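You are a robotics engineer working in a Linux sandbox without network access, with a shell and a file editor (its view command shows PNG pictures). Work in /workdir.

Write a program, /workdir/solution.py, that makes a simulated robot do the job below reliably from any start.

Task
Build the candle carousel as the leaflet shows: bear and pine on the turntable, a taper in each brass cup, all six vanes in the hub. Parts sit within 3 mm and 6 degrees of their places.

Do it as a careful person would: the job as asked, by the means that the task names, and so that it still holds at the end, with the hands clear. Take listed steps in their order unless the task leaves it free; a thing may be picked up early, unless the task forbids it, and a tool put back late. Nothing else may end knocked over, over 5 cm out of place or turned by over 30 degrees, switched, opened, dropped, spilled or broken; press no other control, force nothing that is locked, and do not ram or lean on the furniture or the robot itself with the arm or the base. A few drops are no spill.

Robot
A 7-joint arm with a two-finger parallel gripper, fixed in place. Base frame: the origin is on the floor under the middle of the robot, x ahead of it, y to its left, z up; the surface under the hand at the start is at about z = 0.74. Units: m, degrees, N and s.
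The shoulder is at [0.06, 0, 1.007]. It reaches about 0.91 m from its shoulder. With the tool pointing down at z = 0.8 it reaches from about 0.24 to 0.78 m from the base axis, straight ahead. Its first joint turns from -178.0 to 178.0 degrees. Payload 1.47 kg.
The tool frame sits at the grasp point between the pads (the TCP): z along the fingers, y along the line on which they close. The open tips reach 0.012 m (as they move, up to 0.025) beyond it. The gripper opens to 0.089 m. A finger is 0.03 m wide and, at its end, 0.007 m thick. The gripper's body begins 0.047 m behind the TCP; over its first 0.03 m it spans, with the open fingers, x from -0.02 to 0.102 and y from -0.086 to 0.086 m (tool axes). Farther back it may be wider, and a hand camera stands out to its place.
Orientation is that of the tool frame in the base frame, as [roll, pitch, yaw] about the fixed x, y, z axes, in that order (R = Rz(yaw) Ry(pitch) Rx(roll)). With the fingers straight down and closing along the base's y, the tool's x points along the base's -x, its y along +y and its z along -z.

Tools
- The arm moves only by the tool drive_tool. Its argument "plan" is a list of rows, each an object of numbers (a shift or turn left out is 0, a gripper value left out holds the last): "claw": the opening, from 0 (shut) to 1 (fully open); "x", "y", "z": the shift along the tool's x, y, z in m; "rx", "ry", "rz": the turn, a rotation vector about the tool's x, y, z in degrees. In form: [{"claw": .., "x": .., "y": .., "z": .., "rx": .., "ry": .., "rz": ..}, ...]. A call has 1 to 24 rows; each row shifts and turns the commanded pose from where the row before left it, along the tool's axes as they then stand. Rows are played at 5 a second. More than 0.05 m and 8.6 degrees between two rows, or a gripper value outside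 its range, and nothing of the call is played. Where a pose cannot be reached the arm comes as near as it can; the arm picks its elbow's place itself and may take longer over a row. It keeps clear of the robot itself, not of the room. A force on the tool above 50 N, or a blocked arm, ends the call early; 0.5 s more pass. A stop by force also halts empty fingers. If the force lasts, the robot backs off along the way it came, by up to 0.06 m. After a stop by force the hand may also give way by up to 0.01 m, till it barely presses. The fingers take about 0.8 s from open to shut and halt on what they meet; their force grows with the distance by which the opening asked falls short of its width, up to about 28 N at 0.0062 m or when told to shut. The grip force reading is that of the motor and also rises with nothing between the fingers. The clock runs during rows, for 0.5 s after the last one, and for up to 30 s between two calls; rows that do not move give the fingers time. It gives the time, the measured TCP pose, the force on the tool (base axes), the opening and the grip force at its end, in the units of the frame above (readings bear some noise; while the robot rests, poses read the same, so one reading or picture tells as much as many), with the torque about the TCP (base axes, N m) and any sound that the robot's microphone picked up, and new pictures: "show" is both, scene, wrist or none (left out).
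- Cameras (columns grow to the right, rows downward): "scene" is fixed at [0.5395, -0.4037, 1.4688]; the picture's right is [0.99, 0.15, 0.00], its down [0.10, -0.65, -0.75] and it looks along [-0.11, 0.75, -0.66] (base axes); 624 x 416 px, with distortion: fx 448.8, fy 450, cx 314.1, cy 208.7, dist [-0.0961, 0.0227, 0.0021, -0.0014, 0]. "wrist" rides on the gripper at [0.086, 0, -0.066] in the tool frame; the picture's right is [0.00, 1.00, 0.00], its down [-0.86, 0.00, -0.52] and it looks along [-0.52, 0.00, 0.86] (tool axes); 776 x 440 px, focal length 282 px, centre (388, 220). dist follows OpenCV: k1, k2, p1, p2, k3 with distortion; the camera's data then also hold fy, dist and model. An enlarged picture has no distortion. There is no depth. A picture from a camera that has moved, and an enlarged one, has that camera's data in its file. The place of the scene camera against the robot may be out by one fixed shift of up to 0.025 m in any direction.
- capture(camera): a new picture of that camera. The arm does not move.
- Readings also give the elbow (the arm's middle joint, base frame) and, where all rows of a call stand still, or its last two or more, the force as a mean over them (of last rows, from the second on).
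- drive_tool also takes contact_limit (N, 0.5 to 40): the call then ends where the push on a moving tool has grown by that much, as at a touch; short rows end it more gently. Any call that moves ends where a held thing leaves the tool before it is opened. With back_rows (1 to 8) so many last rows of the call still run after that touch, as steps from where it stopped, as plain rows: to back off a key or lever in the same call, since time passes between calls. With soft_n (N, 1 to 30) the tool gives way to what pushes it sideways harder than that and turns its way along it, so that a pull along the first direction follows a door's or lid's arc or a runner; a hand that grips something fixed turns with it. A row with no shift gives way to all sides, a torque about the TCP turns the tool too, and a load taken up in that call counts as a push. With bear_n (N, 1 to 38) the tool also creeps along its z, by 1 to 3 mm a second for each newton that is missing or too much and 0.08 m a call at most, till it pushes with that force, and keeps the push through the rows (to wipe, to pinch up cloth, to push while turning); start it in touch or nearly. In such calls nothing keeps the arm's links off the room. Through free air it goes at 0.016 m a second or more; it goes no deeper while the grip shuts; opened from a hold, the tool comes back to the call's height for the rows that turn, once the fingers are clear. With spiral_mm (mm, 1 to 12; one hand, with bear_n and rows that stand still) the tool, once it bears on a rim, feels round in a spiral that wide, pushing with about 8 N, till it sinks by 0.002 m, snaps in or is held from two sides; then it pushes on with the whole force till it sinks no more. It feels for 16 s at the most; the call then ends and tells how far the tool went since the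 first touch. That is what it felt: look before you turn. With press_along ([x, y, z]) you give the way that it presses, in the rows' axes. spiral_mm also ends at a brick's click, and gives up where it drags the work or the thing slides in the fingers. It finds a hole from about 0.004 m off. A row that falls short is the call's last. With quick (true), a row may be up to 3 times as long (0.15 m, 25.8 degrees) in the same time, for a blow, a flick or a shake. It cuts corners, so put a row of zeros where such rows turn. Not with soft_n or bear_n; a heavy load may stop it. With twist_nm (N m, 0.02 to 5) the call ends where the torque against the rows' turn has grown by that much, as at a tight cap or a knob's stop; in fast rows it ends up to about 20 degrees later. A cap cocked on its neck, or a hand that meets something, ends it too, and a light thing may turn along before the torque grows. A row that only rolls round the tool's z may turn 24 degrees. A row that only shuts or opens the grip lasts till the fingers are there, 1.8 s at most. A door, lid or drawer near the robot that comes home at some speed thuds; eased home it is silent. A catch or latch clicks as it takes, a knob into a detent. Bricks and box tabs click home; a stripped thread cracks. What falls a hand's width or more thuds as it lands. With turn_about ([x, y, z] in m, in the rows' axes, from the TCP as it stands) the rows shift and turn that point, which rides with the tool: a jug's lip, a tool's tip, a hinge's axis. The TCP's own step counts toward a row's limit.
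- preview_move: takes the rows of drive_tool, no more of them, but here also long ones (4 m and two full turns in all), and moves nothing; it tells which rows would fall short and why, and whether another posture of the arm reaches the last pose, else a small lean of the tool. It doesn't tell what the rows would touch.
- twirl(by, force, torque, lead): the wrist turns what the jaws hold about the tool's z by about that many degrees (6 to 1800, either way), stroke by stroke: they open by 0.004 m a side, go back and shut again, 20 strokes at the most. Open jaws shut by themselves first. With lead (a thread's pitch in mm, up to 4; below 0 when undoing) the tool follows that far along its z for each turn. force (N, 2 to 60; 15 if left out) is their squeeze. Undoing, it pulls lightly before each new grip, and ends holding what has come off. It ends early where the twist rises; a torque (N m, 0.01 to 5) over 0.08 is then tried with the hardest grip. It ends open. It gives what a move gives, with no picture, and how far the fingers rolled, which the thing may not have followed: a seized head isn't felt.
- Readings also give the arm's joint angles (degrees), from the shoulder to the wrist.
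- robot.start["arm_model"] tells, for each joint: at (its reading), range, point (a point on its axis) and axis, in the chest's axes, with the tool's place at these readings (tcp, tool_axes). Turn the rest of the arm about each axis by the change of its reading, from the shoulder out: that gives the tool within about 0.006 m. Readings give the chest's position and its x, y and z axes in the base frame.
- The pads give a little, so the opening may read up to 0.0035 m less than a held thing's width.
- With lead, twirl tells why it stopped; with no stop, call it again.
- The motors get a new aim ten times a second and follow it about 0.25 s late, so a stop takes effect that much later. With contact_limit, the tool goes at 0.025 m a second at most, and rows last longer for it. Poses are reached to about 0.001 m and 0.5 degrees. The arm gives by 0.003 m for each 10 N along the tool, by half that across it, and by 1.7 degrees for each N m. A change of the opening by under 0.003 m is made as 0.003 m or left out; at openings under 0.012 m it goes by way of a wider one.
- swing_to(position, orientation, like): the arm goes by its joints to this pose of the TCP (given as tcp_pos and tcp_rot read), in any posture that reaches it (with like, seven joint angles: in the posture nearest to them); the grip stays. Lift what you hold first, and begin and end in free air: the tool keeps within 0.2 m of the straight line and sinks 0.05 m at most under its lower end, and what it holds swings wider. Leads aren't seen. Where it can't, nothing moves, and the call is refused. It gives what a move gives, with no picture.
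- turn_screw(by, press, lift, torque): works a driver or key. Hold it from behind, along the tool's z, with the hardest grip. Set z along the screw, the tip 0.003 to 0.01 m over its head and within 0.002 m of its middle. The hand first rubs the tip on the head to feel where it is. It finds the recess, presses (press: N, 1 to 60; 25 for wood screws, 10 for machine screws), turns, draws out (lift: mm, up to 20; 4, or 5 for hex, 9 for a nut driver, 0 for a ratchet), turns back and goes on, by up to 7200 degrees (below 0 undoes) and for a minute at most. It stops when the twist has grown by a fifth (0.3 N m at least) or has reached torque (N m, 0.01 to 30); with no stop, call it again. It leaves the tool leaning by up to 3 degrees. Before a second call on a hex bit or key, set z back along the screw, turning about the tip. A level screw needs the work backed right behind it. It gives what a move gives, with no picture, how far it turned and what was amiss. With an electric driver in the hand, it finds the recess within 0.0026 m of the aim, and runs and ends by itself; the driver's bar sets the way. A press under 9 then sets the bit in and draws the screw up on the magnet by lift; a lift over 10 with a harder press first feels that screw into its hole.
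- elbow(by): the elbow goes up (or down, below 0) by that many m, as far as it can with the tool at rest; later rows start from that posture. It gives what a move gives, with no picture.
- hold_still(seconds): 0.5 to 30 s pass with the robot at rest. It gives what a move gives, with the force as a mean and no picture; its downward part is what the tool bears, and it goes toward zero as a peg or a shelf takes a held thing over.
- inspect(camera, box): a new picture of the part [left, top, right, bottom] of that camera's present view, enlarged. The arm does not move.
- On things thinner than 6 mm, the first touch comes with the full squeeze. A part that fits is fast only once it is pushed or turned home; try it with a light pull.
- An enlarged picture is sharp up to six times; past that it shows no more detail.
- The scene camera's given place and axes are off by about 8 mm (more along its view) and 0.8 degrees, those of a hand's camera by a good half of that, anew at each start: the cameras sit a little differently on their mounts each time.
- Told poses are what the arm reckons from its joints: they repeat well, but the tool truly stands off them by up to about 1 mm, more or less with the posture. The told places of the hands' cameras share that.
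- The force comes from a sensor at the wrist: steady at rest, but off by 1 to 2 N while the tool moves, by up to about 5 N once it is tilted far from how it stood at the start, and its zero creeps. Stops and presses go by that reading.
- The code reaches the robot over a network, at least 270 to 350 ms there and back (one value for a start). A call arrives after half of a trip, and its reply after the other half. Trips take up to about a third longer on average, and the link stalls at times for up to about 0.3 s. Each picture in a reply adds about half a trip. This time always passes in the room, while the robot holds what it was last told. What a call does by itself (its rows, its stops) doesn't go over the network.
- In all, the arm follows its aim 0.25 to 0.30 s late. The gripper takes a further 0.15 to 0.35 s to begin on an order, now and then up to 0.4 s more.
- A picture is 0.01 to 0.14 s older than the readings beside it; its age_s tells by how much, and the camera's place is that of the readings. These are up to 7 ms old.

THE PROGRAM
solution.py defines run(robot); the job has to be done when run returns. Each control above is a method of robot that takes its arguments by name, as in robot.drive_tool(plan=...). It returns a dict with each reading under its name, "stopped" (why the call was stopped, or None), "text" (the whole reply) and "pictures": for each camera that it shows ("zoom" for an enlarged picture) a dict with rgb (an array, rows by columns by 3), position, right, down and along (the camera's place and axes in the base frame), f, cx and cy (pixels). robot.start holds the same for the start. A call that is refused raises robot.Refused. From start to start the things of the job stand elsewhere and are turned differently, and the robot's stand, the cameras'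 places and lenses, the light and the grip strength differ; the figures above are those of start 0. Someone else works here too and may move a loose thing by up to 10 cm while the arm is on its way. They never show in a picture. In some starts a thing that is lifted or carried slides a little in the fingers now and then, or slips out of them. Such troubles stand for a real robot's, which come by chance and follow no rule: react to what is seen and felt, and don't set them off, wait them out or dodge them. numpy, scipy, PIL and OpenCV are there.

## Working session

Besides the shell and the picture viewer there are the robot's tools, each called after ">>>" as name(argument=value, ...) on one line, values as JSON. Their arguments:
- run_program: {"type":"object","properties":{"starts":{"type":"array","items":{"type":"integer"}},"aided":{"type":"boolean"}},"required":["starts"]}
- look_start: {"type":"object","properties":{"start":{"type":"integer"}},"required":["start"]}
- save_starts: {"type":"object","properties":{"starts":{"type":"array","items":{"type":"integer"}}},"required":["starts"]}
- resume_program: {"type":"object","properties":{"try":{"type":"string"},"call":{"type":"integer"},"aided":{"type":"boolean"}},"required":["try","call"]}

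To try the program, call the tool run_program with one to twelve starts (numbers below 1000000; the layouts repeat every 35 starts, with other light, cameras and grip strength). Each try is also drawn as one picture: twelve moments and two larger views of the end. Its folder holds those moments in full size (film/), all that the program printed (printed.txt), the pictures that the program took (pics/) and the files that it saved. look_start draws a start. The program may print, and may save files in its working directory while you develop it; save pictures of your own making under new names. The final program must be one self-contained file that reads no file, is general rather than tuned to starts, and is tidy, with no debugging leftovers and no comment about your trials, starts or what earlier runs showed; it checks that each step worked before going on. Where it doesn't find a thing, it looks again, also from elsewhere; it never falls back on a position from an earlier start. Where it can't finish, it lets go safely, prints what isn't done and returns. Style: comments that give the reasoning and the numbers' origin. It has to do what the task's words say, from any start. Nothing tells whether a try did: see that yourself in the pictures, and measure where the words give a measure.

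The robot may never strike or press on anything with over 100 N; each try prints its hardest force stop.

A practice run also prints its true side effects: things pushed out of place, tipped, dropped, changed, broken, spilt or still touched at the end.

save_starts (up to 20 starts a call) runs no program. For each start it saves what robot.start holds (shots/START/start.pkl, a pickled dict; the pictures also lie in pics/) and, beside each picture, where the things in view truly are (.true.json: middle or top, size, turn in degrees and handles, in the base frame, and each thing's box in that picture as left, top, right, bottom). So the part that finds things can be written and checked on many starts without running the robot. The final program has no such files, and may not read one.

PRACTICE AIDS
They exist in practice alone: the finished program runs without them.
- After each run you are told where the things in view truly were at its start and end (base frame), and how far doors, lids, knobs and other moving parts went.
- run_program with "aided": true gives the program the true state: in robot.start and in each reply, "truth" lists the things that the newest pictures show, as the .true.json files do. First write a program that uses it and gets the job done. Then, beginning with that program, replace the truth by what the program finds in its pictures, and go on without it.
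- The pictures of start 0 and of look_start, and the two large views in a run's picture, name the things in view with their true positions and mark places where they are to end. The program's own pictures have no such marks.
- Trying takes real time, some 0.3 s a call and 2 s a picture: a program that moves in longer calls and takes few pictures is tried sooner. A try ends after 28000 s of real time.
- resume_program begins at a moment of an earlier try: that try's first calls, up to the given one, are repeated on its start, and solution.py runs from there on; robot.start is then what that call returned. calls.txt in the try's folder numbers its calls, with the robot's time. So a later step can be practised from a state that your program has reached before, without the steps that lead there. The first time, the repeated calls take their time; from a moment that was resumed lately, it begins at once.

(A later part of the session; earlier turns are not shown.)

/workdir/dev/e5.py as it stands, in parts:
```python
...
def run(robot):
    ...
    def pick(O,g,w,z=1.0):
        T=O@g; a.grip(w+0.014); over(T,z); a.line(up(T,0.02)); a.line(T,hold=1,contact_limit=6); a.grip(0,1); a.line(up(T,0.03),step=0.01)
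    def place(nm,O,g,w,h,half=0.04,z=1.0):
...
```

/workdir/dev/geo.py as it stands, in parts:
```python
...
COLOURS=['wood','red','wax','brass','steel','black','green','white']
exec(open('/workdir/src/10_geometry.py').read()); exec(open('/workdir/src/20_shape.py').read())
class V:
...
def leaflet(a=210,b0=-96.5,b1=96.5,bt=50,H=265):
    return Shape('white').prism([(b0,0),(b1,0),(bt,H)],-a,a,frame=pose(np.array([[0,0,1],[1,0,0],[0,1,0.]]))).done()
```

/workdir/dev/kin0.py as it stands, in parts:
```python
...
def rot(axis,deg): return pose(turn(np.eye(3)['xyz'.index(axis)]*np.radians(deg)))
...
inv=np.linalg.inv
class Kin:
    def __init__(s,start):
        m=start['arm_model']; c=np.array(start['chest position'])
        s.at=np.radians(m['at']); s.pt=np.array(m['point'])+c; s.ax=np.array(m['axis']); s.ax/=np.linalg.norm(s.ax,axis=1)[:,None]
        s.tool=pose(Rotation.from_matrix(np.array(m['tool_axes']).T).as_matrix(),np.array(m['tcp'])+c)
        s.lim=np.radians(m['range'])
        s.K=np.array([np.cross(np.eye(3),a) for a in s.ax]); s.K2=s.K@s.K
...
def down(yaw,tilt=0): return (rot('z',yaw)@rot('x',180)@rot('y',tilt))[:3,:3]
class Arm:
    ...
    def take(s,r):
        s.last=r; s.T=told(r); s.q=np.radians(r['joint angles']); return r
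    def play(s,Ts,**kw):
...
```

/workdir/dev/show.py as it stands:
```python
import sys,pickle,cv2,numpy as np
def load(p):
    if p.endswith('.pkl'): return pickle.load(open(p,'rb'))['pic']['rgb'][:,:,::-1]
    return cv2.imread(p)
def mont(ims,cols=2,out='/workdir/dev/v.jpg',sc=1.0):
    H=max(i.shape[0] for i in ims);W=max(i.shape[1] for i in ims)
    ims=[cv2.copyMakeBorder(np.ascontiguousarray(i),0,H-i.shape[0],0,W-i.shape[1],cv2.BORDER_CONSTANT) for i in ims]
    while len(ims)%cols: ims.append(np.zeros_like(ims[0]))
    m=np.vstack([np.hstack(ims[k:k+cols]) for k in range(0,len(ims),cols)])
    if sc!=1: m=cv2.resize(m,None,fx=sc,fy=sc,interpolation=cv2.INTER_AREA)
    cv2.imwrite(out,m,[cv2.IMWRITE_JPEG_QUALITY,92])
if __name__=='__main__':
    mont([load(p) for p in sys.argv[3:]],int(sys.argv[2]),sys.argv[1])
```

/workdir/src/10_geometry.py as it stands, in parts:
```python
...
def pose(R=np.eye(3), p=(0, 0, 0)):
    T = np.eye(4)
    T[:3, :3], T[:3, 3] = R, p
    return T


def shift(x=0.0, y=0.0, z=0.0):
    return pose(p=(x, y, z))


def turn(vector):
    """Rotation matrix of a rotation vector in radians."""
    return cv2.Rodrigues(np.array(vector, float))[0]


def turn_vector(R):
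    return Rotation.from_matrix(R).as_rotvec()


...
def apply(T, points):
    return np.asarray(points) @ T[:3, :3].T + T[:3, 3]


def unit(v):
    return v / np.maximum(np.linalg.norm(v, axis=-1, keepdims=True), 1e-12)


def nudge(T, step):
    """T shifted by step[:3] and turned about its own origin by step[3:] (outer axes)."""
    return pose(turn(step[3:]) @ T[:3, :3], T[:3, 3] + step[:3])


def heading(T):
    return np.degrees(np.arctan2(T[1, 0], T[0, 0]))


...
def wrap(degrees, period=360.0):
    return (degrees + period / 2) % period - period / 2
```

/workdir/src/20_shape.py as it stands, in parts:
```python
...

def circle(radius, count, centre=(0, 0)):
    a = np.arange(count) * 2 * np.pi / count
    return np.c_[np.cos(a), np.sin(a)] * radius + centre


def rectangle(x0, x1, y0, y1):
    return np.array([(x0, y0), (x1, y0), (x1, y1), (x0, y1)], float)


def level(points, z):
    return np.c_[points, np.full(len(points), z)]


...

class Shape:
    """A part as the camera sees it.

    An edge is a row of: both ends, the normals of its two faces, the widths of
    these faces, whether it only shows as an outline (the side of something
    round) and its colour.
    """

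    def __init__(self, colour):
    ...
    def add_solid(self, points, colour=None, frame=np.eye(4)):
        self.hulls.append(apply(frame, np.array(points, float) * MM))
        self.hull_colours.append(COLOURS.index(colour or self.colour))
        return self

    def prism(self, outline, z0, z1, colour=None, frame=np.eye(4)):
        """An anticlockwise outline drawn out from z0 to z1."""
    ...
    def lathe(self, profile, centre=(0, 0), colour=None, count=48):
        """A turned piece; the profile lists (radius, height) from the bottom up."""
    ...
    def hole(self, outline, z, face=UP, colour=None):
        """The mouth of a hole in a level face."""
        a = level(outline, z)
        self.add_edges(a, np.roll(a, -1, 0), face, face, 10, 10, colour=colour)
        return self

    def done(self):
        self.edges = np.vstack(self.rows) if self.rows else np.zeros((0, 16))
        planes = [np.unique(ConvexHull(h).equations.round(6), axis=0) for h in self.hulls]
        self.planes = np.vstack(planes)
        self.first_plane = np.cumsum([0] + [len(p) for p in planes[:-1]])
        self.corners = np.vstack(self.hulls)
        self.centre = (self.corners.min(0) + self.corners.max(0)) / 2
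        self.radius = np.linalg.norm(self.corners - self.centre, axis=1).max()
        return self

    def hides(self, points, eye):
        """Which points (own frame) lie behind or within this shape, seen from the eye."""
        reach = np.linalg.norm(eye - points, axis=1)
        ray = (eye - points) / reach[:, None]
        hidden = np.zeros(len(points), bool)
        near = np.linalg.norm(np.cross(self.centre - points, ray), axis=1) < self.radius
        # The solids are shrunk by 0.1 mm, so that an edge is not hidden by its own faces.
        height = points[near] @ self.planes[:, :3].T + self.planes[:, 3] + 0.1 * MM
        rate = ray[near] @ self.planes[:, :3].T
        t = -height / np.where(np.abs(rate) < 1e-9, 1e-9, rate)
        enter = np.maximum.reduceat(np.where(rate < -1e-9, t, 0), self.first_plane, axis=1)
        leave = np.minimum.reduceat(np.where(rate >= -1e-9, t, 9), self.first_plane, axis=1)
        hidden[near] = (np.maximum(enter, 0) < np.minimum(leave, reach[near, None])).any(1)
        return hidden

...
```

```bash
cd /workdir; cat > src/00_head.py <<'E'
"""Build the candle carousel in the order of its leaflet.

Turntable on the pin, bear and pine in its rings, tapers in the cups, hub on the
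spigot, three alternate vanes, then the other three.

Everything is found with the hand camera: a survey from above gives rough places,
and models of the parts are then fitted to the edges in enlarged pictures. Each
part is looked at just before it is taken, again in the fingers together with the
seat it goes into, and once more after it is let go.
"""
import itertools

import cv2
import numpy as np
from scipy.spatial import ConvexHull
from scipy.spatial.transform import Rotation


class Setback(Exception):
    """A step went wrong in a way that a fresh look and another attempt may mend."""


class Slipped(Setback):
    """The held part has left the fingers."""
E
python - <<'E'
import re
p='/workdir/src/20_shape.py'
s=open(p).read()
s=s.replace('''def circle(radius''','''COLOURS = ("table", "wood", "red", "amber", "green", "black", "white", "steel")


def circle(radius''',1)
a=s.index('    def done(self):'); b=s.index('    def hides(')
s=s[:a]+'''    def done(self, spacing=2.5):
        """Work out the solids' planes, and a cloud of surface points `spacing` mm apart."""
        self.edges = np.vstack(self.rows) if self.rows else np.zeros((0, 16))
        hulls = [ConvexHull(points) for points in self.hulls]
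        planes = [np.unique(hull.equations.round(6), axis=0) for hull in hulls]
        self.planes = np.vstack(planes)
        self.first_plane = np.cumsum([0] + [len(p) for p in planes[:-1]])
        self.corners = np.vstack(self.hulls)
        self.centre = (self.corners.min(0) + self.corners.max(0)) / 2
        self.radius = np.linalg.norm(self.corners - self.centre, axis=1).max()
        if spacing:
            skins = [skin(hull, spacing * MM) for hull in hulls]
            self.mass_centre = np.average([(s.min(0) + s.max(0)) / 2 for s in skins], axis=0,
                                          weights=[hull.volume for hull in hulls])
            self.cloud = np.vstack(skins)
            self.cloud_colours = np.repeat(self.hull_colours, [len(s) for s in skins])
        return self

    def resting(self, down):
        """The stable pose on a level surface in which `down` points most nearly down."""
        hull = ConvexHull(self.corners)
        normals, heights = hull.equations[:, :3], -hull.equations @ np.r_[self.mass_centre, 1]
        # A face is stable where the foot of the centre of mass lies within the hull.
        feet = self.mass_centre + normals * heights[:, None]
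        stable = (feet @ normals.T + hull.equations[:, 3]).max(1) < 0.01 * MM
        face = np.argmax(np.where(stable, normals @ down, -9))
        axis = unit(np.cross(normals[face], -UP) + (1e-9, 0, 0))
        R = turn(axis * np.arccos(np.clip(-normals[face, 2], -1, 1)))
        return pose(R, (0, 0, -hull.equations[face, 3]))

'''+s[b:]
s=s.replace('''class Shape:''','''def skin(hull, spacing):
    """Points on a convex hull, one for each cube of that size; corners come first."""
    points = [hull.points[hull.vertices]]
    for corners in hull.points[hull.simplices]:
        count = int(np.ptp(corners, axis=0).max() / spacing * 1.5) + 1
        i, j = np.triu_indices(count + 1)
        points.append(np.c_[i, j - i, count - j] / count @ corners)
    points = np.vstack(points)
    cubes = np.floor(points / spacing + 0.51).astype(int) @ (1, 2 ** 12, 2 ** 24)
    return points[np.unique(cubes, return_index=True)[1]]


class Shape:''',1)
open(p,'w').write(s)
E
cat > src/30_kit.py <<'E'


# ---------------------------------------------------------------------------
# The kit: sizes in mm, measured on the parts; z is up as they are built in
# ---------------------------------------------------------------------------

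TABLE = 0.74                # the work surface, as given with the robot
UPRIGHT = rot("x", 90)      # stands an outline up in the x-z plane
CUPS = [rot("z", 90 + 120 * k) @ shift(94.2 * MM, 0, 23 * MM) for k in range(3)]
RINGS = [rot("z", 180 * k) @ shift(39 * MM, 0, 6 * MM) @ rot("z", -90) for k in range(2)]
SOCKETS = [rot("z", 60 * k) @ shift(19.1 * MM, 0, 18 * MM) for k in range(6)]
WASHER = shift(z=28 * MM)   # where the turntable sits on the base
COLLAR = shift(z=135 * MM)  # where the hub sits on the turntable
BORES = [shift(55 * MM * k, 0, 6 * MM) for k in (-1, 0, 1)]
SLOTS = [shift(-12.8 * MM, 65 * MM * k, 24.7 * MM) @ rot("y", 5) for k in (-1, 0, 1)]


def base_shape():
    shape = Shape("red").lathe([(115, 0), (115, 16), (110, 22)], count=96)
    shape.lathe([(11, 22), (11, 28)], colour="amber")
    shape.lathe([(3, 28), (3, 77), (1.5, 79)], colour="steel")
    for cup in CUPS:
        centre = cup[:2, 3] / MM
        shape.lathe([(16, 22), (16, 23), (13, 23), (13, 40)], centre, "amber")
        shape.hole(circle(11.1, 24, centre), 40, colour="amber")
    return shape.done(4)


def turntable_shape():
    shape = Shape("wood").lathe([(60, 0), (60, 6), (9, 6), (9, 124), (13, 131.3), (13, 135),
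                                 (5, 135), (5, 149), (3, 151)])
    for ring in RINGS:
        centre = ring[:2, 3] / MM
        shape.lathe([(17.1, 6), (17.1, 11.7)], centre).hole(circle(15.3, 24, centre), 11.7)
    return shape.done()


def pine_shape():
    half = [(4, 10), (4, 18.5), (19, 18.5), (8, 34.5), (15, 34.5), (5, 50.5), (10, 50.5)]
    outline = half + [(0, 68)] + [(-x, z) for x, z in reversed(half)]
    shape = Shape("wood").lathe([(14, 0), (14, 10)])
    return shape.prism(outline, -3.9, 3.9, "green", UPRIGHT).done()


def bear_shape():
    outline = [(-18.5, 10), (-13.4, 10), (-10.4, 22.2), (-7, 10), (-1.3, 10), (-5.5, 22.6),
               (2.8, 23.2), (2.8, 10), (7.4, 10), (8.9, 22.2), (12, 10), (18.3, 10),
               (15.5, 14.2), (14.6, 25.2), (19.4, 27.6), (25.7, 27.4), (26.5, 29.6),
               (23.1, 34.7), (18.9, 37.8), (17.2, 40.5), (14.7, 40), (9.1, 44), (3.6, 41.7),
               (-5, 43.3), (-13.1, 42.3), (-17.1, 36.9), (-19.1, 27.9)]
    shape = Shape("wood").lathe([(14, 0), (14, 10)])
    return shape.prism(outline, -4, 4, "black", UPRIGHT).done()


def taper_shape():
    shape = Shape("amber").lathe([(9, 0), (9, 76), (3, 85)])
    return shape.lathe([(0.8, 85), (0.8, 91)], colour="white").done()


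def hub_shape():
    shape = Shape("red").lathe([(28.2, 0), (28.2, 18)]).hole(circle(5.5, 24), 18)
    for socket in SOCKETS:
        mouth = level(rectangle(-4.25, 4.25, -4.25, 4.25), 0) * MM
        shape.hole(apply(socket, mouth)[:, :2] / MM, 18)
    return shape.hole(circle(5.5, 24), 0, -UP).done()


def vane_shape():
    """The origin is where the peg leaves the shank; x runs out to the blade."""
    shape = Shape("wood").prism(rectangle(-4, 4, -3.9, 3.9), -11.5, 0)
    shape.add_solid(np.r_[level(rectangle(-4, 4, -3.9, 3.9), -11.5),
                          level(rectangle(-2.5, 2.5, -2.4, 2.4), -13)])
    shape.prism(rectangle(-4, 42, -3.9, 3.9), 0, 12)
    blade = [(36, -9), (92, -23), (104, -13), (107, 0), (104, 13), (92, 23), (36, 9)]
    return shape.prism(blade, -1.4, 1.4, frame=shift(z=6 * MM) @ rot("x", 30)).done()


def block_shape():
    shape = Shape("wood").prism(rectangle(-85, 85, -25, 25), 0, 22)
    for bore in BORES:
        shape.hole(circle(10.2, 24, bore[:2, 3] / MM), 22)
    return shape.done(4)


def holder_shape():
    shape = Shape("wood").prism(rectangle(-32.5, 32.5, -90, 90), 0, 8)
    shape.prism(rectangle(-24.6, -2.4, -90, 90), 8, 24)
    for slot in SLOTS:
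        shape.hole(rectangle(-4.25, 4.25, -4.25, 4.25) + slot[:2, 3] / MM, 24)
    return shape.done(3)


def leaflet_shape():
    """A standing card, taken as the wedge that holds it and its foot."""
    wedge = [(-96.5, 0), (96.5, 0), (47, 265)]
    return Shape("white").prism(wedge, -210, 210, frame=rot("z", 90) @ UPRIGHT).done(10)


class Kind:
    """A sort of thing.

    period: the turn about z after which it looks the same (0 if it is round).
    downs:  the sides that it may lie on after a fall, besides standing as built in.
    entry:  how far (mm) it sinks from first touching its seat to sitting in it.
    nose:   the point (mm) that meets the seat first.
    """

    def __init__(self, name, shape, period, downs=(), entry=0, nose=(0, 0, 0)):
        self.name, self.shape, self.period = name, shape, period
        self.rests = [shape.resting(np.array(down, float)) for down in (-UP, *downs)]
        self.entry, self.nose = entry * MM, np.array(nose) * MM


SIDES = ((0, 1, 0), (0, -1, 0))
BASE = Kind("base", base_shape(), 120)
TURNTABLE = Kind("turntable", turntable_shape(), 180, [(1, 0, 0.3)], entry=51)
BEAR = Kind("bear", bear_shape(), 360, SIDES, entry=5.7)
PINE = Kind("pine", pine_shape(), 180, SIDES[:1], entry=5.7)
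TAPER = Kind("taper", taper_shape(), 0, [(1, 0, 0)], entry=17)
HUB = Kind("hub", hub_shape(), 60, [UP, (1, 0, 0)], entry=16)
VANE = Kind("vane", vane_shape(), 360, [*SIDES, (0, -0.5, 0.87)], entry=13, nose=(0, 0, -13))
BLOCK = Kind("candle block", block_shape(), 180)
HOLDER = Kind("vane holder", holder_shape(), 360)
LEAFLET = Kind("leaflet", leaflet_shape(), 360)
E
cat > src/40_arm.py <<'E'


# ---------------------------------------------------------------------------
# The hand and the arm
# ---------------------------------------------------------------------------

FULL_OPENING = 0.089
# The hand camera in the tool frame, as given with the robot (it looks 31 degrees inward).
MOUNT = shift(0.0865, 0, -0.0663) @ rot("y", -31.1) @ rot("z", 90)


def fingertip(opening):
    """How far the tips stand beyond the TCP: 12 mm when open, swinging on 55 mm links."""
    return 0.012 + np.sqrt(0.055 ** 2 - (opening / 2 - 0.009) ** 2) - 0.042


def hand_boxes(opening):
    """Boxes (low corner, high corner) round the half of the hand with y >= 0."""
    y, z = opening / 2 / MM, fingertip(opening) / MM
    return MM * np.array([
        [(-15, y, z - 40), (15, y + 7, z)],                     # pad
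        [(-9, y, z - 52), (9, y + 13, z - 8)],                  # plate behind it
        [(-14, y, z - 52), (14, y + 20, z - 35)],               # its hinge
        [(-16, 0, -47), (16, y + 32, z - 46)],                  # links, widening upward
        [(-16, 0, -105), (16, min(y + 53, 87), z - 54)],
        [(-28, 0, -152), (28, 52, -47)],                        # housing
        [(-50, 0, -125), (0, 20, -83)],                         # connector
        [(75, 0, -94), (114, 14, -55)],                         # camera
        [(0, 0, -160), (100, 20, -85)],                         # its bracket
        [(-46, 0, -290), (46, 46, -150)]])                      # wrist


def box_clearance(boxes, points):
    """Distance from the boxes, mirrored in y, to each point (tool frame); below 0 within."""
    folded = np.c_[points[:, 0], np.abs(points[:, 1]), points[:, 2]][:, None]
    low = np.where(boxes[:, 0] == 0, -1, boxes[:, 0]) * (0, 1, 0) + boxes[:, 0] * (1, 0, 1)
    outside = np.maximum(low - folded, folded - boxes[:, 1])
    return (np.sqrt((np.maximum(outside, 0) ** 2).sum(2)) + np.minimum(outside.max(2), 0)).min(1)


def box_corners(boxes):
    """Eight corners of each box and of its mirror image."""
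    pick = np.array(list(itertools.product((0, 1), repeat=3)))
    corners = boxes[:, pick, np.arange(3)]
    return np.r_[corners, corners * (1, -1, 1)]


def pointing_down(yaw, tilt=0.0):
    """Tool axes with x towards `yaw` and the fingers tilted from straight down towards it."""
    return rot("z", yaw) @ rot("x", 180) @ rot("y", tilt)


class Kinematics:
    """The arm's chain from robot.start, for many postures at once (radians)."""

    def __init__(self, start):
        model, chest = start["arm_model"], np.array(start["chest position"])
        self.zero, self.limits = np.radians(model["at"]), np.radians(model["range"])
        self.points, self.axes = model["point"] + chest, unit(np.array(model["axis"]))
        self.tool = pose(Rotation.from_matrix(np.transpose(model["tool_axes"])).as_matrix(),
                         model["tcp"] + chest)
        self.shoulder = self.points[1]

    def forward(self, q):
        """Tool poses, and a point on and the direction of each joint's axis."""
        R, t = np.tile(np.eye(3), (len(q), 1, 1)), np.zeros((len(q), 3))
        points, axes = np.zeros((2, len(q), 7, 3))
        for j in range(7):
            points[:, j], axes[:, j] = R @ self.points[j] + t, R @ self.axes[j]
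            R = R @ Rotation.from_rotvec(np.outer(q[:, j] - self.zero[j], self.axes[j])).as_matrix()
            t = points[:, j] - R @ self.points[j]
        T = np.tile(np.eye(4), (len(q), 1, 1))
        T[:, :3, :3], T[:, :3, 3] = R, t
        return T @ self.tool, points, axes

    def inverse(self, poses, seed=None):
        """Elbow-up postures for the poses, and the room (degrees) left to the nearest limit."""
        poses = np.reshape(poses, (-1, 4, 4))
        if seed is None:
            wrist = poses[:, :3, 3] - 0.25 * poses[:, :3, 2] - self.shoulder
            q = np.tile(np.radians([0, 25, 0, 85, 0, 60, 0]), (len(poses), 1))
            q[:, 0] = np.arctan2(wrist[:, 1], wrist[:, 0])
            left = np.swapaxes(self.forward(q)[0], 1, 2)[:, :3, :3] @ poses[:, :3, :3]
            q[:, 6] = np.arctan2(left[:, 1, 0] - left[:, 0, 1], left[:, 0, 0] + left[:, 1, 1])
        else:
            q = np.array(seed, float) * np.ones((len(poses), 1))
        # A faint pull keeps the elbow upright (joint 3) and the forearm unrolled (joint 5).
        pull = np.array([0, 0, 2e-4, 0, 2e-5, 0, 0])
        for step in range(24):
            T, points, axes = self.forward(q)
            miss = np.c_[poses[:, :3, 3] - T[:, :3, 3],
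                         0.2 * turn_vector(poses[:, :3, :3] @ np.swapaxes(T[:, :3, :3], 1, 2))]
            J = np.concatenate([np.cross(axes, T[:, None, :3, 3] - points), 0.2 * axes], 2)
            weight = pull * (step < 18)
            change = np.linalg.solve(J @ np.swapaxes(J, 1, 2) + np.diag(weight + 1e-4),
                                     J @ miss[..., None] - (weight * q)[..., None])[..., 0]
            q += change / np.maximum(1, np.abs(change).max(1) / 0.4)[:, None]
            q[:, 3] = np.maximum(q[:, 3], np.radians(23))
        if seed is None:
            q[:, 6] = wrap(q[:, 6], 2 * np.pi)
        room = np.degrees(np.minimum(q - self.limits[:, 0], self.limits[:, 1] - q))
        # The arm is straight with joint 4 near 22 degrees; a forearm rolled far is near a flip.
        room[:, 3] = np.minimum(room[:, 3], (np.degrees(q[:, 3]) - 26) / 2)
        room[:, 4] = 85 - np.abs(np.degrees(q[:, 4]))
        room[:, 2] = 50 - np.abs(np.degrees(q[:, 2]))
        return q, np.where(np.linalg.norm(miss, axis=1) < MM, room.min(1), -99)

    def link_spheres(self, q):
        """Centres of 60 mm spheres that cover the forearm and the wrist."""
        points = self.forward(q)[1]
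        share = np.linspace(0, 1, 7)[:, None]
        forearm = points[:, None, 3] * (1 - share) + points[:, None, 5] * share
        return np.concatenate([forearm, points[:, None, 5:7].mean(2)], 1)

    def to_polar(self, T, q):
        """Azimuth, radius, height, two tilts and the twist: straight lines in these suit
        the arm. The twist is unwound as the wrist is, so it never crosses joint 7's stop."""
        x, y, z = T[:3, 3] - self.shoulder
        azimuth = np.degrees(np.arctan2(y, x))
        R = (rot("z", -azimuth) @ T)[:3, :3]
        tilt = unit(np.cross(-UP, R[:, 2])) * np.arccos(np.clip(-R[2, 2], -1, 1))
        wound = -np.degrees(q[4] + q[6])
        twist = wound + wrap(heading(turn(-tilt) @ R) - wound)
        return np.array([azimuth, np.hypot(x, y), T[2, 3], *np.degrees(tilt[:2]), twist])

    def from_polar(self, polar):
        azimuth, radius, height, tilt_x, tilt_y, twist = polar
        return (shift(*self.shoulder[:2], height) @ rot("z", azimuth) @ shift(radius)
                @ pose(turn(np.radians([tilt_x, tilt_y, 0]))) @ pointing_down(twist))


def between(A, B, step=0.04):
    """Poses along the straight line from A (left out) to B, within a row's limits."""
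    distance, angle = gap(A, B)
    count = int(max(1, np.ceil(distance / step), np.ceil(angle / 8)))
    change = np.r_[B[:3, 3] - A[:3, 3], turn_vector(B[:3, :3] @ A[:3, :3].T)]
    return [nudge(A, change * (k + 1) / count) for k in range(count)]


class Arm:
    """Moves the tool. Rows count from the commanded pose, so that is tracked as `aim`."""

    def __init__(self, robot):
        self.robot, self.chain = robot, Kinematics(robot.start)
        self.holding = False
        self.note(robot.start)
        self.aim = self.pose

    def note(self, reply):
        self.pose = pose(Rotation.from_euler("xyz", reply["tcp_rot"], degrees=True).as_matrix(),
                         reply["tcp_pos"])
        self.joints, self.opening = np.radians(reply["joint angles"]), reply["width"]
        return reply["stopped"]

    def follow(self, poses, **options):
        """Play the poses as rows. Tells whether a touch ended them early."""
        poses = [T for A, B in zip([self.aim, *poses], poses) for T in between(A, B, 0.045)]
        for first in range(0, len(poses), 24):
            batch, rows = poses[first:first + 24], []
            for A, B in zip([self.aim, *batch], batch):
                step = inv(A) @ B
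                values = np.r_[step[:3, 3], np.degrees(turn_vector(step[:3, :3]))]
                rows.append(dict(zip(("x", "y", "z", "rx", "ry", "rz"), values.tolist())))
            stopped = self.note(self.robot.drive_tool(plan=rows, **options))
            if stopped:
                # The aim stays on the rows' line, as far along it as the tool got.
                line = [T for A, B in zip([self.aim, *batch], batch) for T in between(A, B, MM / 4)]
                batch = [min(line, key=lambda T: np.dot(gap(T, self.pose), (1, 0.002)))]
            distance, angle = gap(batch[-1], self.pose)
            astray = distance > 5 * MM or angle > 2.5
            self.aim = self.pose if astray else batch[-1]
            if self.holding and ("left" in str(stopped) or self.opening < 3 * MM):
                self.holding = False
                raise Slipped("the part left the fingers")
            if stopped and "contact_limit" in options:
                return True
            if stopped or astray:
                raise Setback(f"the arm fell short ({stopped or 'out of reach'})")
        return False

    def move(self, goal, step=0.04, **options):
        return self.follow(between(self.aim, goal, step) + [goal], **options)

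    def settle(self, goal, within=0.45 * MM):
        """Come closer to the goal than the joints' dead band allows in one move."""
        self.move(goal)
        for _ in range(3):
            distance, angle = gap(goal, self.pose)
            if distance < within and angle < 0.6:
                break
            self.move(goal @ inv(self.pose) @ self.aim)

    def swing(self, goal, joints):
        """Change over to the given posture; only used high above everything."""
        angles = Rotation.from_matrix(goal[:3, :3]).as_euler("xyz", degrees=True)
        try:
            self.note(self.robot.swing_to(position=goal[:3, 3].tolist(), orientation=angles.tolist(),
                                          like=np.degrees(joints).tolist()))
        except self.robot.Refused as refusal:
            raise Setback(f"no swing: {refusal}")
        self.aim = goal if gap(goal, self.pose)[0] < 5 * MM else self.pose

    def grip(self, opening):
        """Open or shut the fingers; the second row gives them time to come to rest."""
        claw = float(np.clip(opening / FULL_OPENING, 0, 1))
        self.note(self.robot.drive_tool(plan=[{"claw": claw}, {"claw": claw}]))
E
cat > dev/lib.py <<'E'
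import glob,os
_src=''.join(open(f).read() for f in sorted(glob.glob('/workdir/src/*.py')))
open('/workdir/dev/_all.py','w').write(_src)
exec(compile(_src,'/workdir/dev/_all.py','exec'))
import pickle,time,sys,json
sys.path.insert(0,'/workdir/dev')
from show import mont
E
cat > dev/t1.py <<'E'
import time; t=time.time()
from lib import *
print(time.time()-t)
np.set_printoptions(precision=1,suppress=True,linewidth=150)
for k in (BASE,TURNTABLE,BEAR,PINE,TAPER,HUB,VANE,BLOCK,HOLDER,LEAFLET):
    print(k.name,len(k.shape.cloud),k.shape.mass_centre*1e3,[(Rotation.from_matrix(r[:3,:3]).as_euler('xyz',degrees=True),round(r[2,3]*1e3,1)) for r in k.rests])
s=pickle.load(open('/workdir/shots/0/start.pkl','rb')); K=Kinematics(s)
Ts=[shift(.06+r,0,.78)@rot('x',a)@pointing_down(0,t) for r in(.3,.5,.7,.8,.86) for t,a in((0,0),(40,0),(60,0),(0,30),(40,30),(55,15),(-30,0))]
t=time.time(); q,room=K.inverse(Ts); print(time.time()-t)
for T,a,b in zip(Ts,q,room): print(T[0,3],T[:3,2].round(2),np.degrees(a).round(),b.round(), gap(K.from_polar(K.to_polar(T,a)),T)[1].round(3))
t=time.time(); q,room=K.inverse(Ts*30); print(time.time()-t)
E
cd dev; python t1.py 2>&1 | grep -v Warn
```

```text
0.6937570571899414
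base 12288 [ 0.   0.  11.6] [(array([0., 0., 0.]), np.float64(-0.0))]
turntable 6814 [ 0.   0.  26.6] [(array([0., 0., 0.]), np.float64(-0.0)), (array([151.4,  67.5, 138.2]), np.float64(57.4))]
bear 2667 [-1.2  0.  18.1] [(array([0., 0., 0.]), np.float64(-0.0)), (array([-106.4,   -2. ,    2.7]), np.float64(16.2)), (array([106.4,  -2. ,  -2.7]), np.float64(16.2))]
pine 1990 [-0.1  0.  22.5] [(array([0., 0., 0.]), np.float64(-0.0)), (array([-99.9, -11.1,  13.2]), np.float64(15.2))]
taper 1122 [ 0.  -0.  40.3] [(array([0., 0., 0.]), np.float64(-0.0)), (array([90. , 78.7, 78.7]), np.float64(8.8))]
hub 1402 [0. 0. 9.] [(array([0., 0., 0.]), np.float64(-0.0)), (array([180.,   0.,   0.]), np.float64(18.0)), (array([90. , 78.7, 78.7]), np.float64(27.7))]
vane 1503 [46.8  0.   5.1] [(array([-32. ,   8.7,  -2.5]), np.float64(12.5)), (array([-90. ,  -9.9,   9.9]), np.float64(4.5)), (array([148.8,   5.1,  18. ]), np.float64(15.9)), (array([151.2,   5. ,  19.4]), np.float64(16.0))]
candle block 1658 [ 0.  0. 11.] [(array([0., 0., 0.]), np.float64(-0.0))]
vane holder 4646 [-5.5 -0.   8.9] [(array([0., 0., 0.]), np.float64(-0.0))]
leaflet 4128 [  0.    0.  132.5] [(array([0., 0., 0.]), np.float64(0.0))]
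0.010087251663208008
0.36 [ 0. -0. -1.] [ -0.  -8.   0. 163.  -0.  25.  -0.] 18.0 0.0
0.36 [ 0.6 -0.  -0.8] [ -0.  20.   0. 184.  -0. -63.  -0.] -3.0 0.0
0.36 [ 0.9 -0.  -0.5] [  -0.   62.   -0.  173.   -0. -115.   -0.] -20.0 0.0
0.36 [ 0.   0.5 -0.9] [-15.  -1.  -0. 156.  44.  43. -53.] 25.0 0.0
0.36 [ 0.6  0.4 -0.7] [ -16.   -9.    0.  173.  119.   39. -119.] -34.0 0.0
0.36 [ 0.8  0.1 -0.6] [  -9.   -9.   -0.  179.  157.   47. -157.] -72.0 0.0
0.36 [-0.5 -0.  -0.9] [ -0.  12.  -0. 136.  -0.  62.  -0.] 45.0 0.0
0.56 [ 0. -0. -1.] [ -0.  22.  -0. 122.  -0.  36.  -0.] 48.0 0.0
0.56 [ 0.6 -0.  -0.8] [ -0.  24.  -0. 149.   0. -34.  -0.] 32.0 0.0
0.56 [ 0.9 -0.  -0.5] [ -0.  42.   0. 148.  -0. -71.  -0.] 24.0 0.0
0.56 [ 0.   0.5 -0.9] [-12.  27.   2. 116.  39.  50. -39.] 45.0 0.0
0.56 [ 0.6  0.4 -0.7] [  -6.   19.   -0.  136.  119.   31. -108.] -34.0 0.0
0.56 [ 0.8  0.1 -0.6] [ -9.  39.   0. 148. -18. -63.  15.] 32.0 0.0
0.56 [-0.5 -0.  -0.9] [-0. 44. -0. 84. -0. 82. -0.] 29.0 0.0
0.76 [ 0. -0. -1.] [-0. 61. -0. 55. -0. 65. -0.] 14.0 0.0
0.76 [ 0.6 -0.  -0.8] [ -0.  45.  -0. 105.   0. -10.  -0.] 39.0 0.0
0.76 [ 0.9 -0.  -0.5] [ -0.  54.  -0. 108.   0. -42.  -0.] 41.0 0.0
0.76 [ 0.   0.5 -0.9] [-10.  68.   3.  46.  28.  74. -19.] 10.0 0.0
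0.76 [ 0.6  0.4 -0.7] [ -6.  45.   5.  94.  92.  22. -77.] -7.0 0.0
0.76 [ 0.8  0.1 -0.6] [ -8.  52.   2. 106. -24. -36.  27.] 40.0 0.0
0.76 [-0.5 -0.  -0.9] [-0. 80.  0. 23. -0. 98.  0.] -99.0 0.0
0.8600000000000001 [ 0. -0. -1.] [-0. 82.  0. 23. -0. 69.  0.] -99.0 0.0
0.8600000000000001 [ 0.6 -0.  -0.8] [-0. 61. -0. 72. -0.  6.  0.] 23.0 0.0
0.8600000000000001 [ 0.9 -0.  -0.5] [ -0.  67.  -0.  79.   0. -25.  -0.] 26.0 0.0
0.8600000000000001 [ 0.   0.5 -0.9] [-12.  85.  30.  23.   0.  71.  -8.] -99.0 0.0
0.8600000000000001 [ 0.6  0.4 -0.7] [ -7.  63.   7.  65.  63.  23. -48.] 19.0 0.0
0.8600000000000001 [ 0.8  0.1 -0.6] [-13.  67.  10.  74. -37. -18.  35.] 24.0 0.0
0.8600000000000001 [-0.5 -0.  -0.9] [-0. 83.  0. 23. -0. 87.  0.] -99.0 0.0
0.9199999999999999 [ 0. -0. -1.] [-0. 85.  0. 23. -0. 63.  0.] -99.0 0.0
0.9199999999999999 [ 0.6 -0.  -0.8] [-0. 87.  0. 24. -0. 29. -0.] -1.0 0.0
0.9199999999999999 [ 0.9 -0.  -0.5] [ -0.  81.  -0.  50.   0. -11.  -0.] 12.0 0.0
0.9199999999999999 [ 0.   0.5 -0.9] [-10.  88.  30.  23.  -0.  64.  -7.] -99.0 0.0
0.9199999999999999 [ 0.6  0.4 -0.7] [ -7.  91.  15.  23.  27.  35. -18.] -99.0 0.0
0.9199999999999999 [ 0.8  0.1 -0.6] [ -5.  80.  18.  46.  33.   0. -36.] 10.0 0.0
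0.9199999999999999 [-0.5 -0.  -0.9] [-0. 86.  0. 23. -0. 81.  0.] -99.0 0.0
0.10109281539916992
```

```bash
cd /workdir; sed -i 's/\[\*SIDES, (0, -0.5, 0.87)\]/[SIDES[0], (0, -0.5, 0.87)]/' src/30_kit.py
cat > dev/c1.py <<'E'

import pickle
def run(robot):
    arm=Arm(robot); K=arm.chain; out=[]; truth={}
    def cam(p,yaw,tilt):
        T=pointing_down(yaw,31.1+tilt); T[:3,3]=np.array(p)-T[:3,:3]@MOUNT[:3,3]; return T
    def go(T):
        q,room=K.inverse(T)
        if room[0]<2: print('unreach',T[:3,3]); return False
        a=K.to_polar(arm.aim,arm.joints); b=K.to_polar(T,q[0])
        n=int(max(gap(arm.aim,T)[0]/0.035,abs(b-a)[[0,3,4,5]].max()/7,abs(b[0]+b[5]-a[0]-a[5])/7))+1
        arm.follow([K.from_polar(a+(b-a)*(k+1)/n) for k in range(n)]+[T]); return True
    def shot(name,pt=None,half=0):
        box=[0,0,776,440]
        if pt is not None:
            q=apply(inv(arm.pose@MOUNT),pt); u,v=q[:2]/q[2]*282+(388,220); h=max(220/6,282*half/q[2]); w=h*388/220
            box=[int(x) for x in (max(0,u-w),max(0,v-h),min(776,u+w),min(440,v+h))]
        r=robot.inspect(camera='wrist',box=box)
        out.append(dict(name=name,pic=r['pictures']['zoom'],T=arm.pose,width=arm.opening,box=box))
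        for t in r['truth']: truth[(t['name'],*np.round(t['centre'],2))]=t
    T=arm.aim.copy(); T[2,3]=1.10; arm.move(T)
    az0=K.to_polar(arm.aim,arm.joints)[0]
    st=[(0.42,a) for a in(100,50,0,-50)]+[(0.66,a) for a in(-45,-15,15,45,75,105)]
    if az0<25: st=[(0.42,a) for a in(-50,0,50,100)]+[(0.66,a) for a in(105,75,45,15,-15,-45)]
    for i,(r,a) in enumerate(st):
        T=cam(apply(shift(.06,0,1.18)@rot('z',a),(r,0,0)),a,0)
        if i==0: arm.swing(T,K.inverse(T)[0][0])
        else: go(T)
        shot('survey')
    k=0
    for t in list(truth.values()):
        c=np.array(t['centre']); az=np.degrees(np.arctan2(c[1],c[0]-.06)); F=shift(c[0],c[1],1.14)@rot('z',az)
        if t['name']=='carousel vane' and abs(t['tilt']-5)>1:
            k+=1
            for d in((0.05,0.17,0),(-0.12,0,0),(0.05,-0.17,0)):
                if go(cam(apply(F,d),az,10 if d[0]<0 else 0)): shot('vane%d'%k,c,0.065)
        if t['name']=='carousel base':
            for d,yaw,tilt in(((0,0,0),0,0),((0.15,0.0,0),0,-20),((0,.15,0),90,-20),((-.1,0,0),0,15),((0,-.15,0),-90,-20)):
                if go(cam(apply(F,d),az+yaw,tilt)): shot('base',c-(0,0,.015),0.125)
    pickle.dump((out,list(truth.values())),open('data.pkl','wb')); print(len(out))
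E
cat src/*.py dev/c1.py > solution.py
```

```text
(no output)
```

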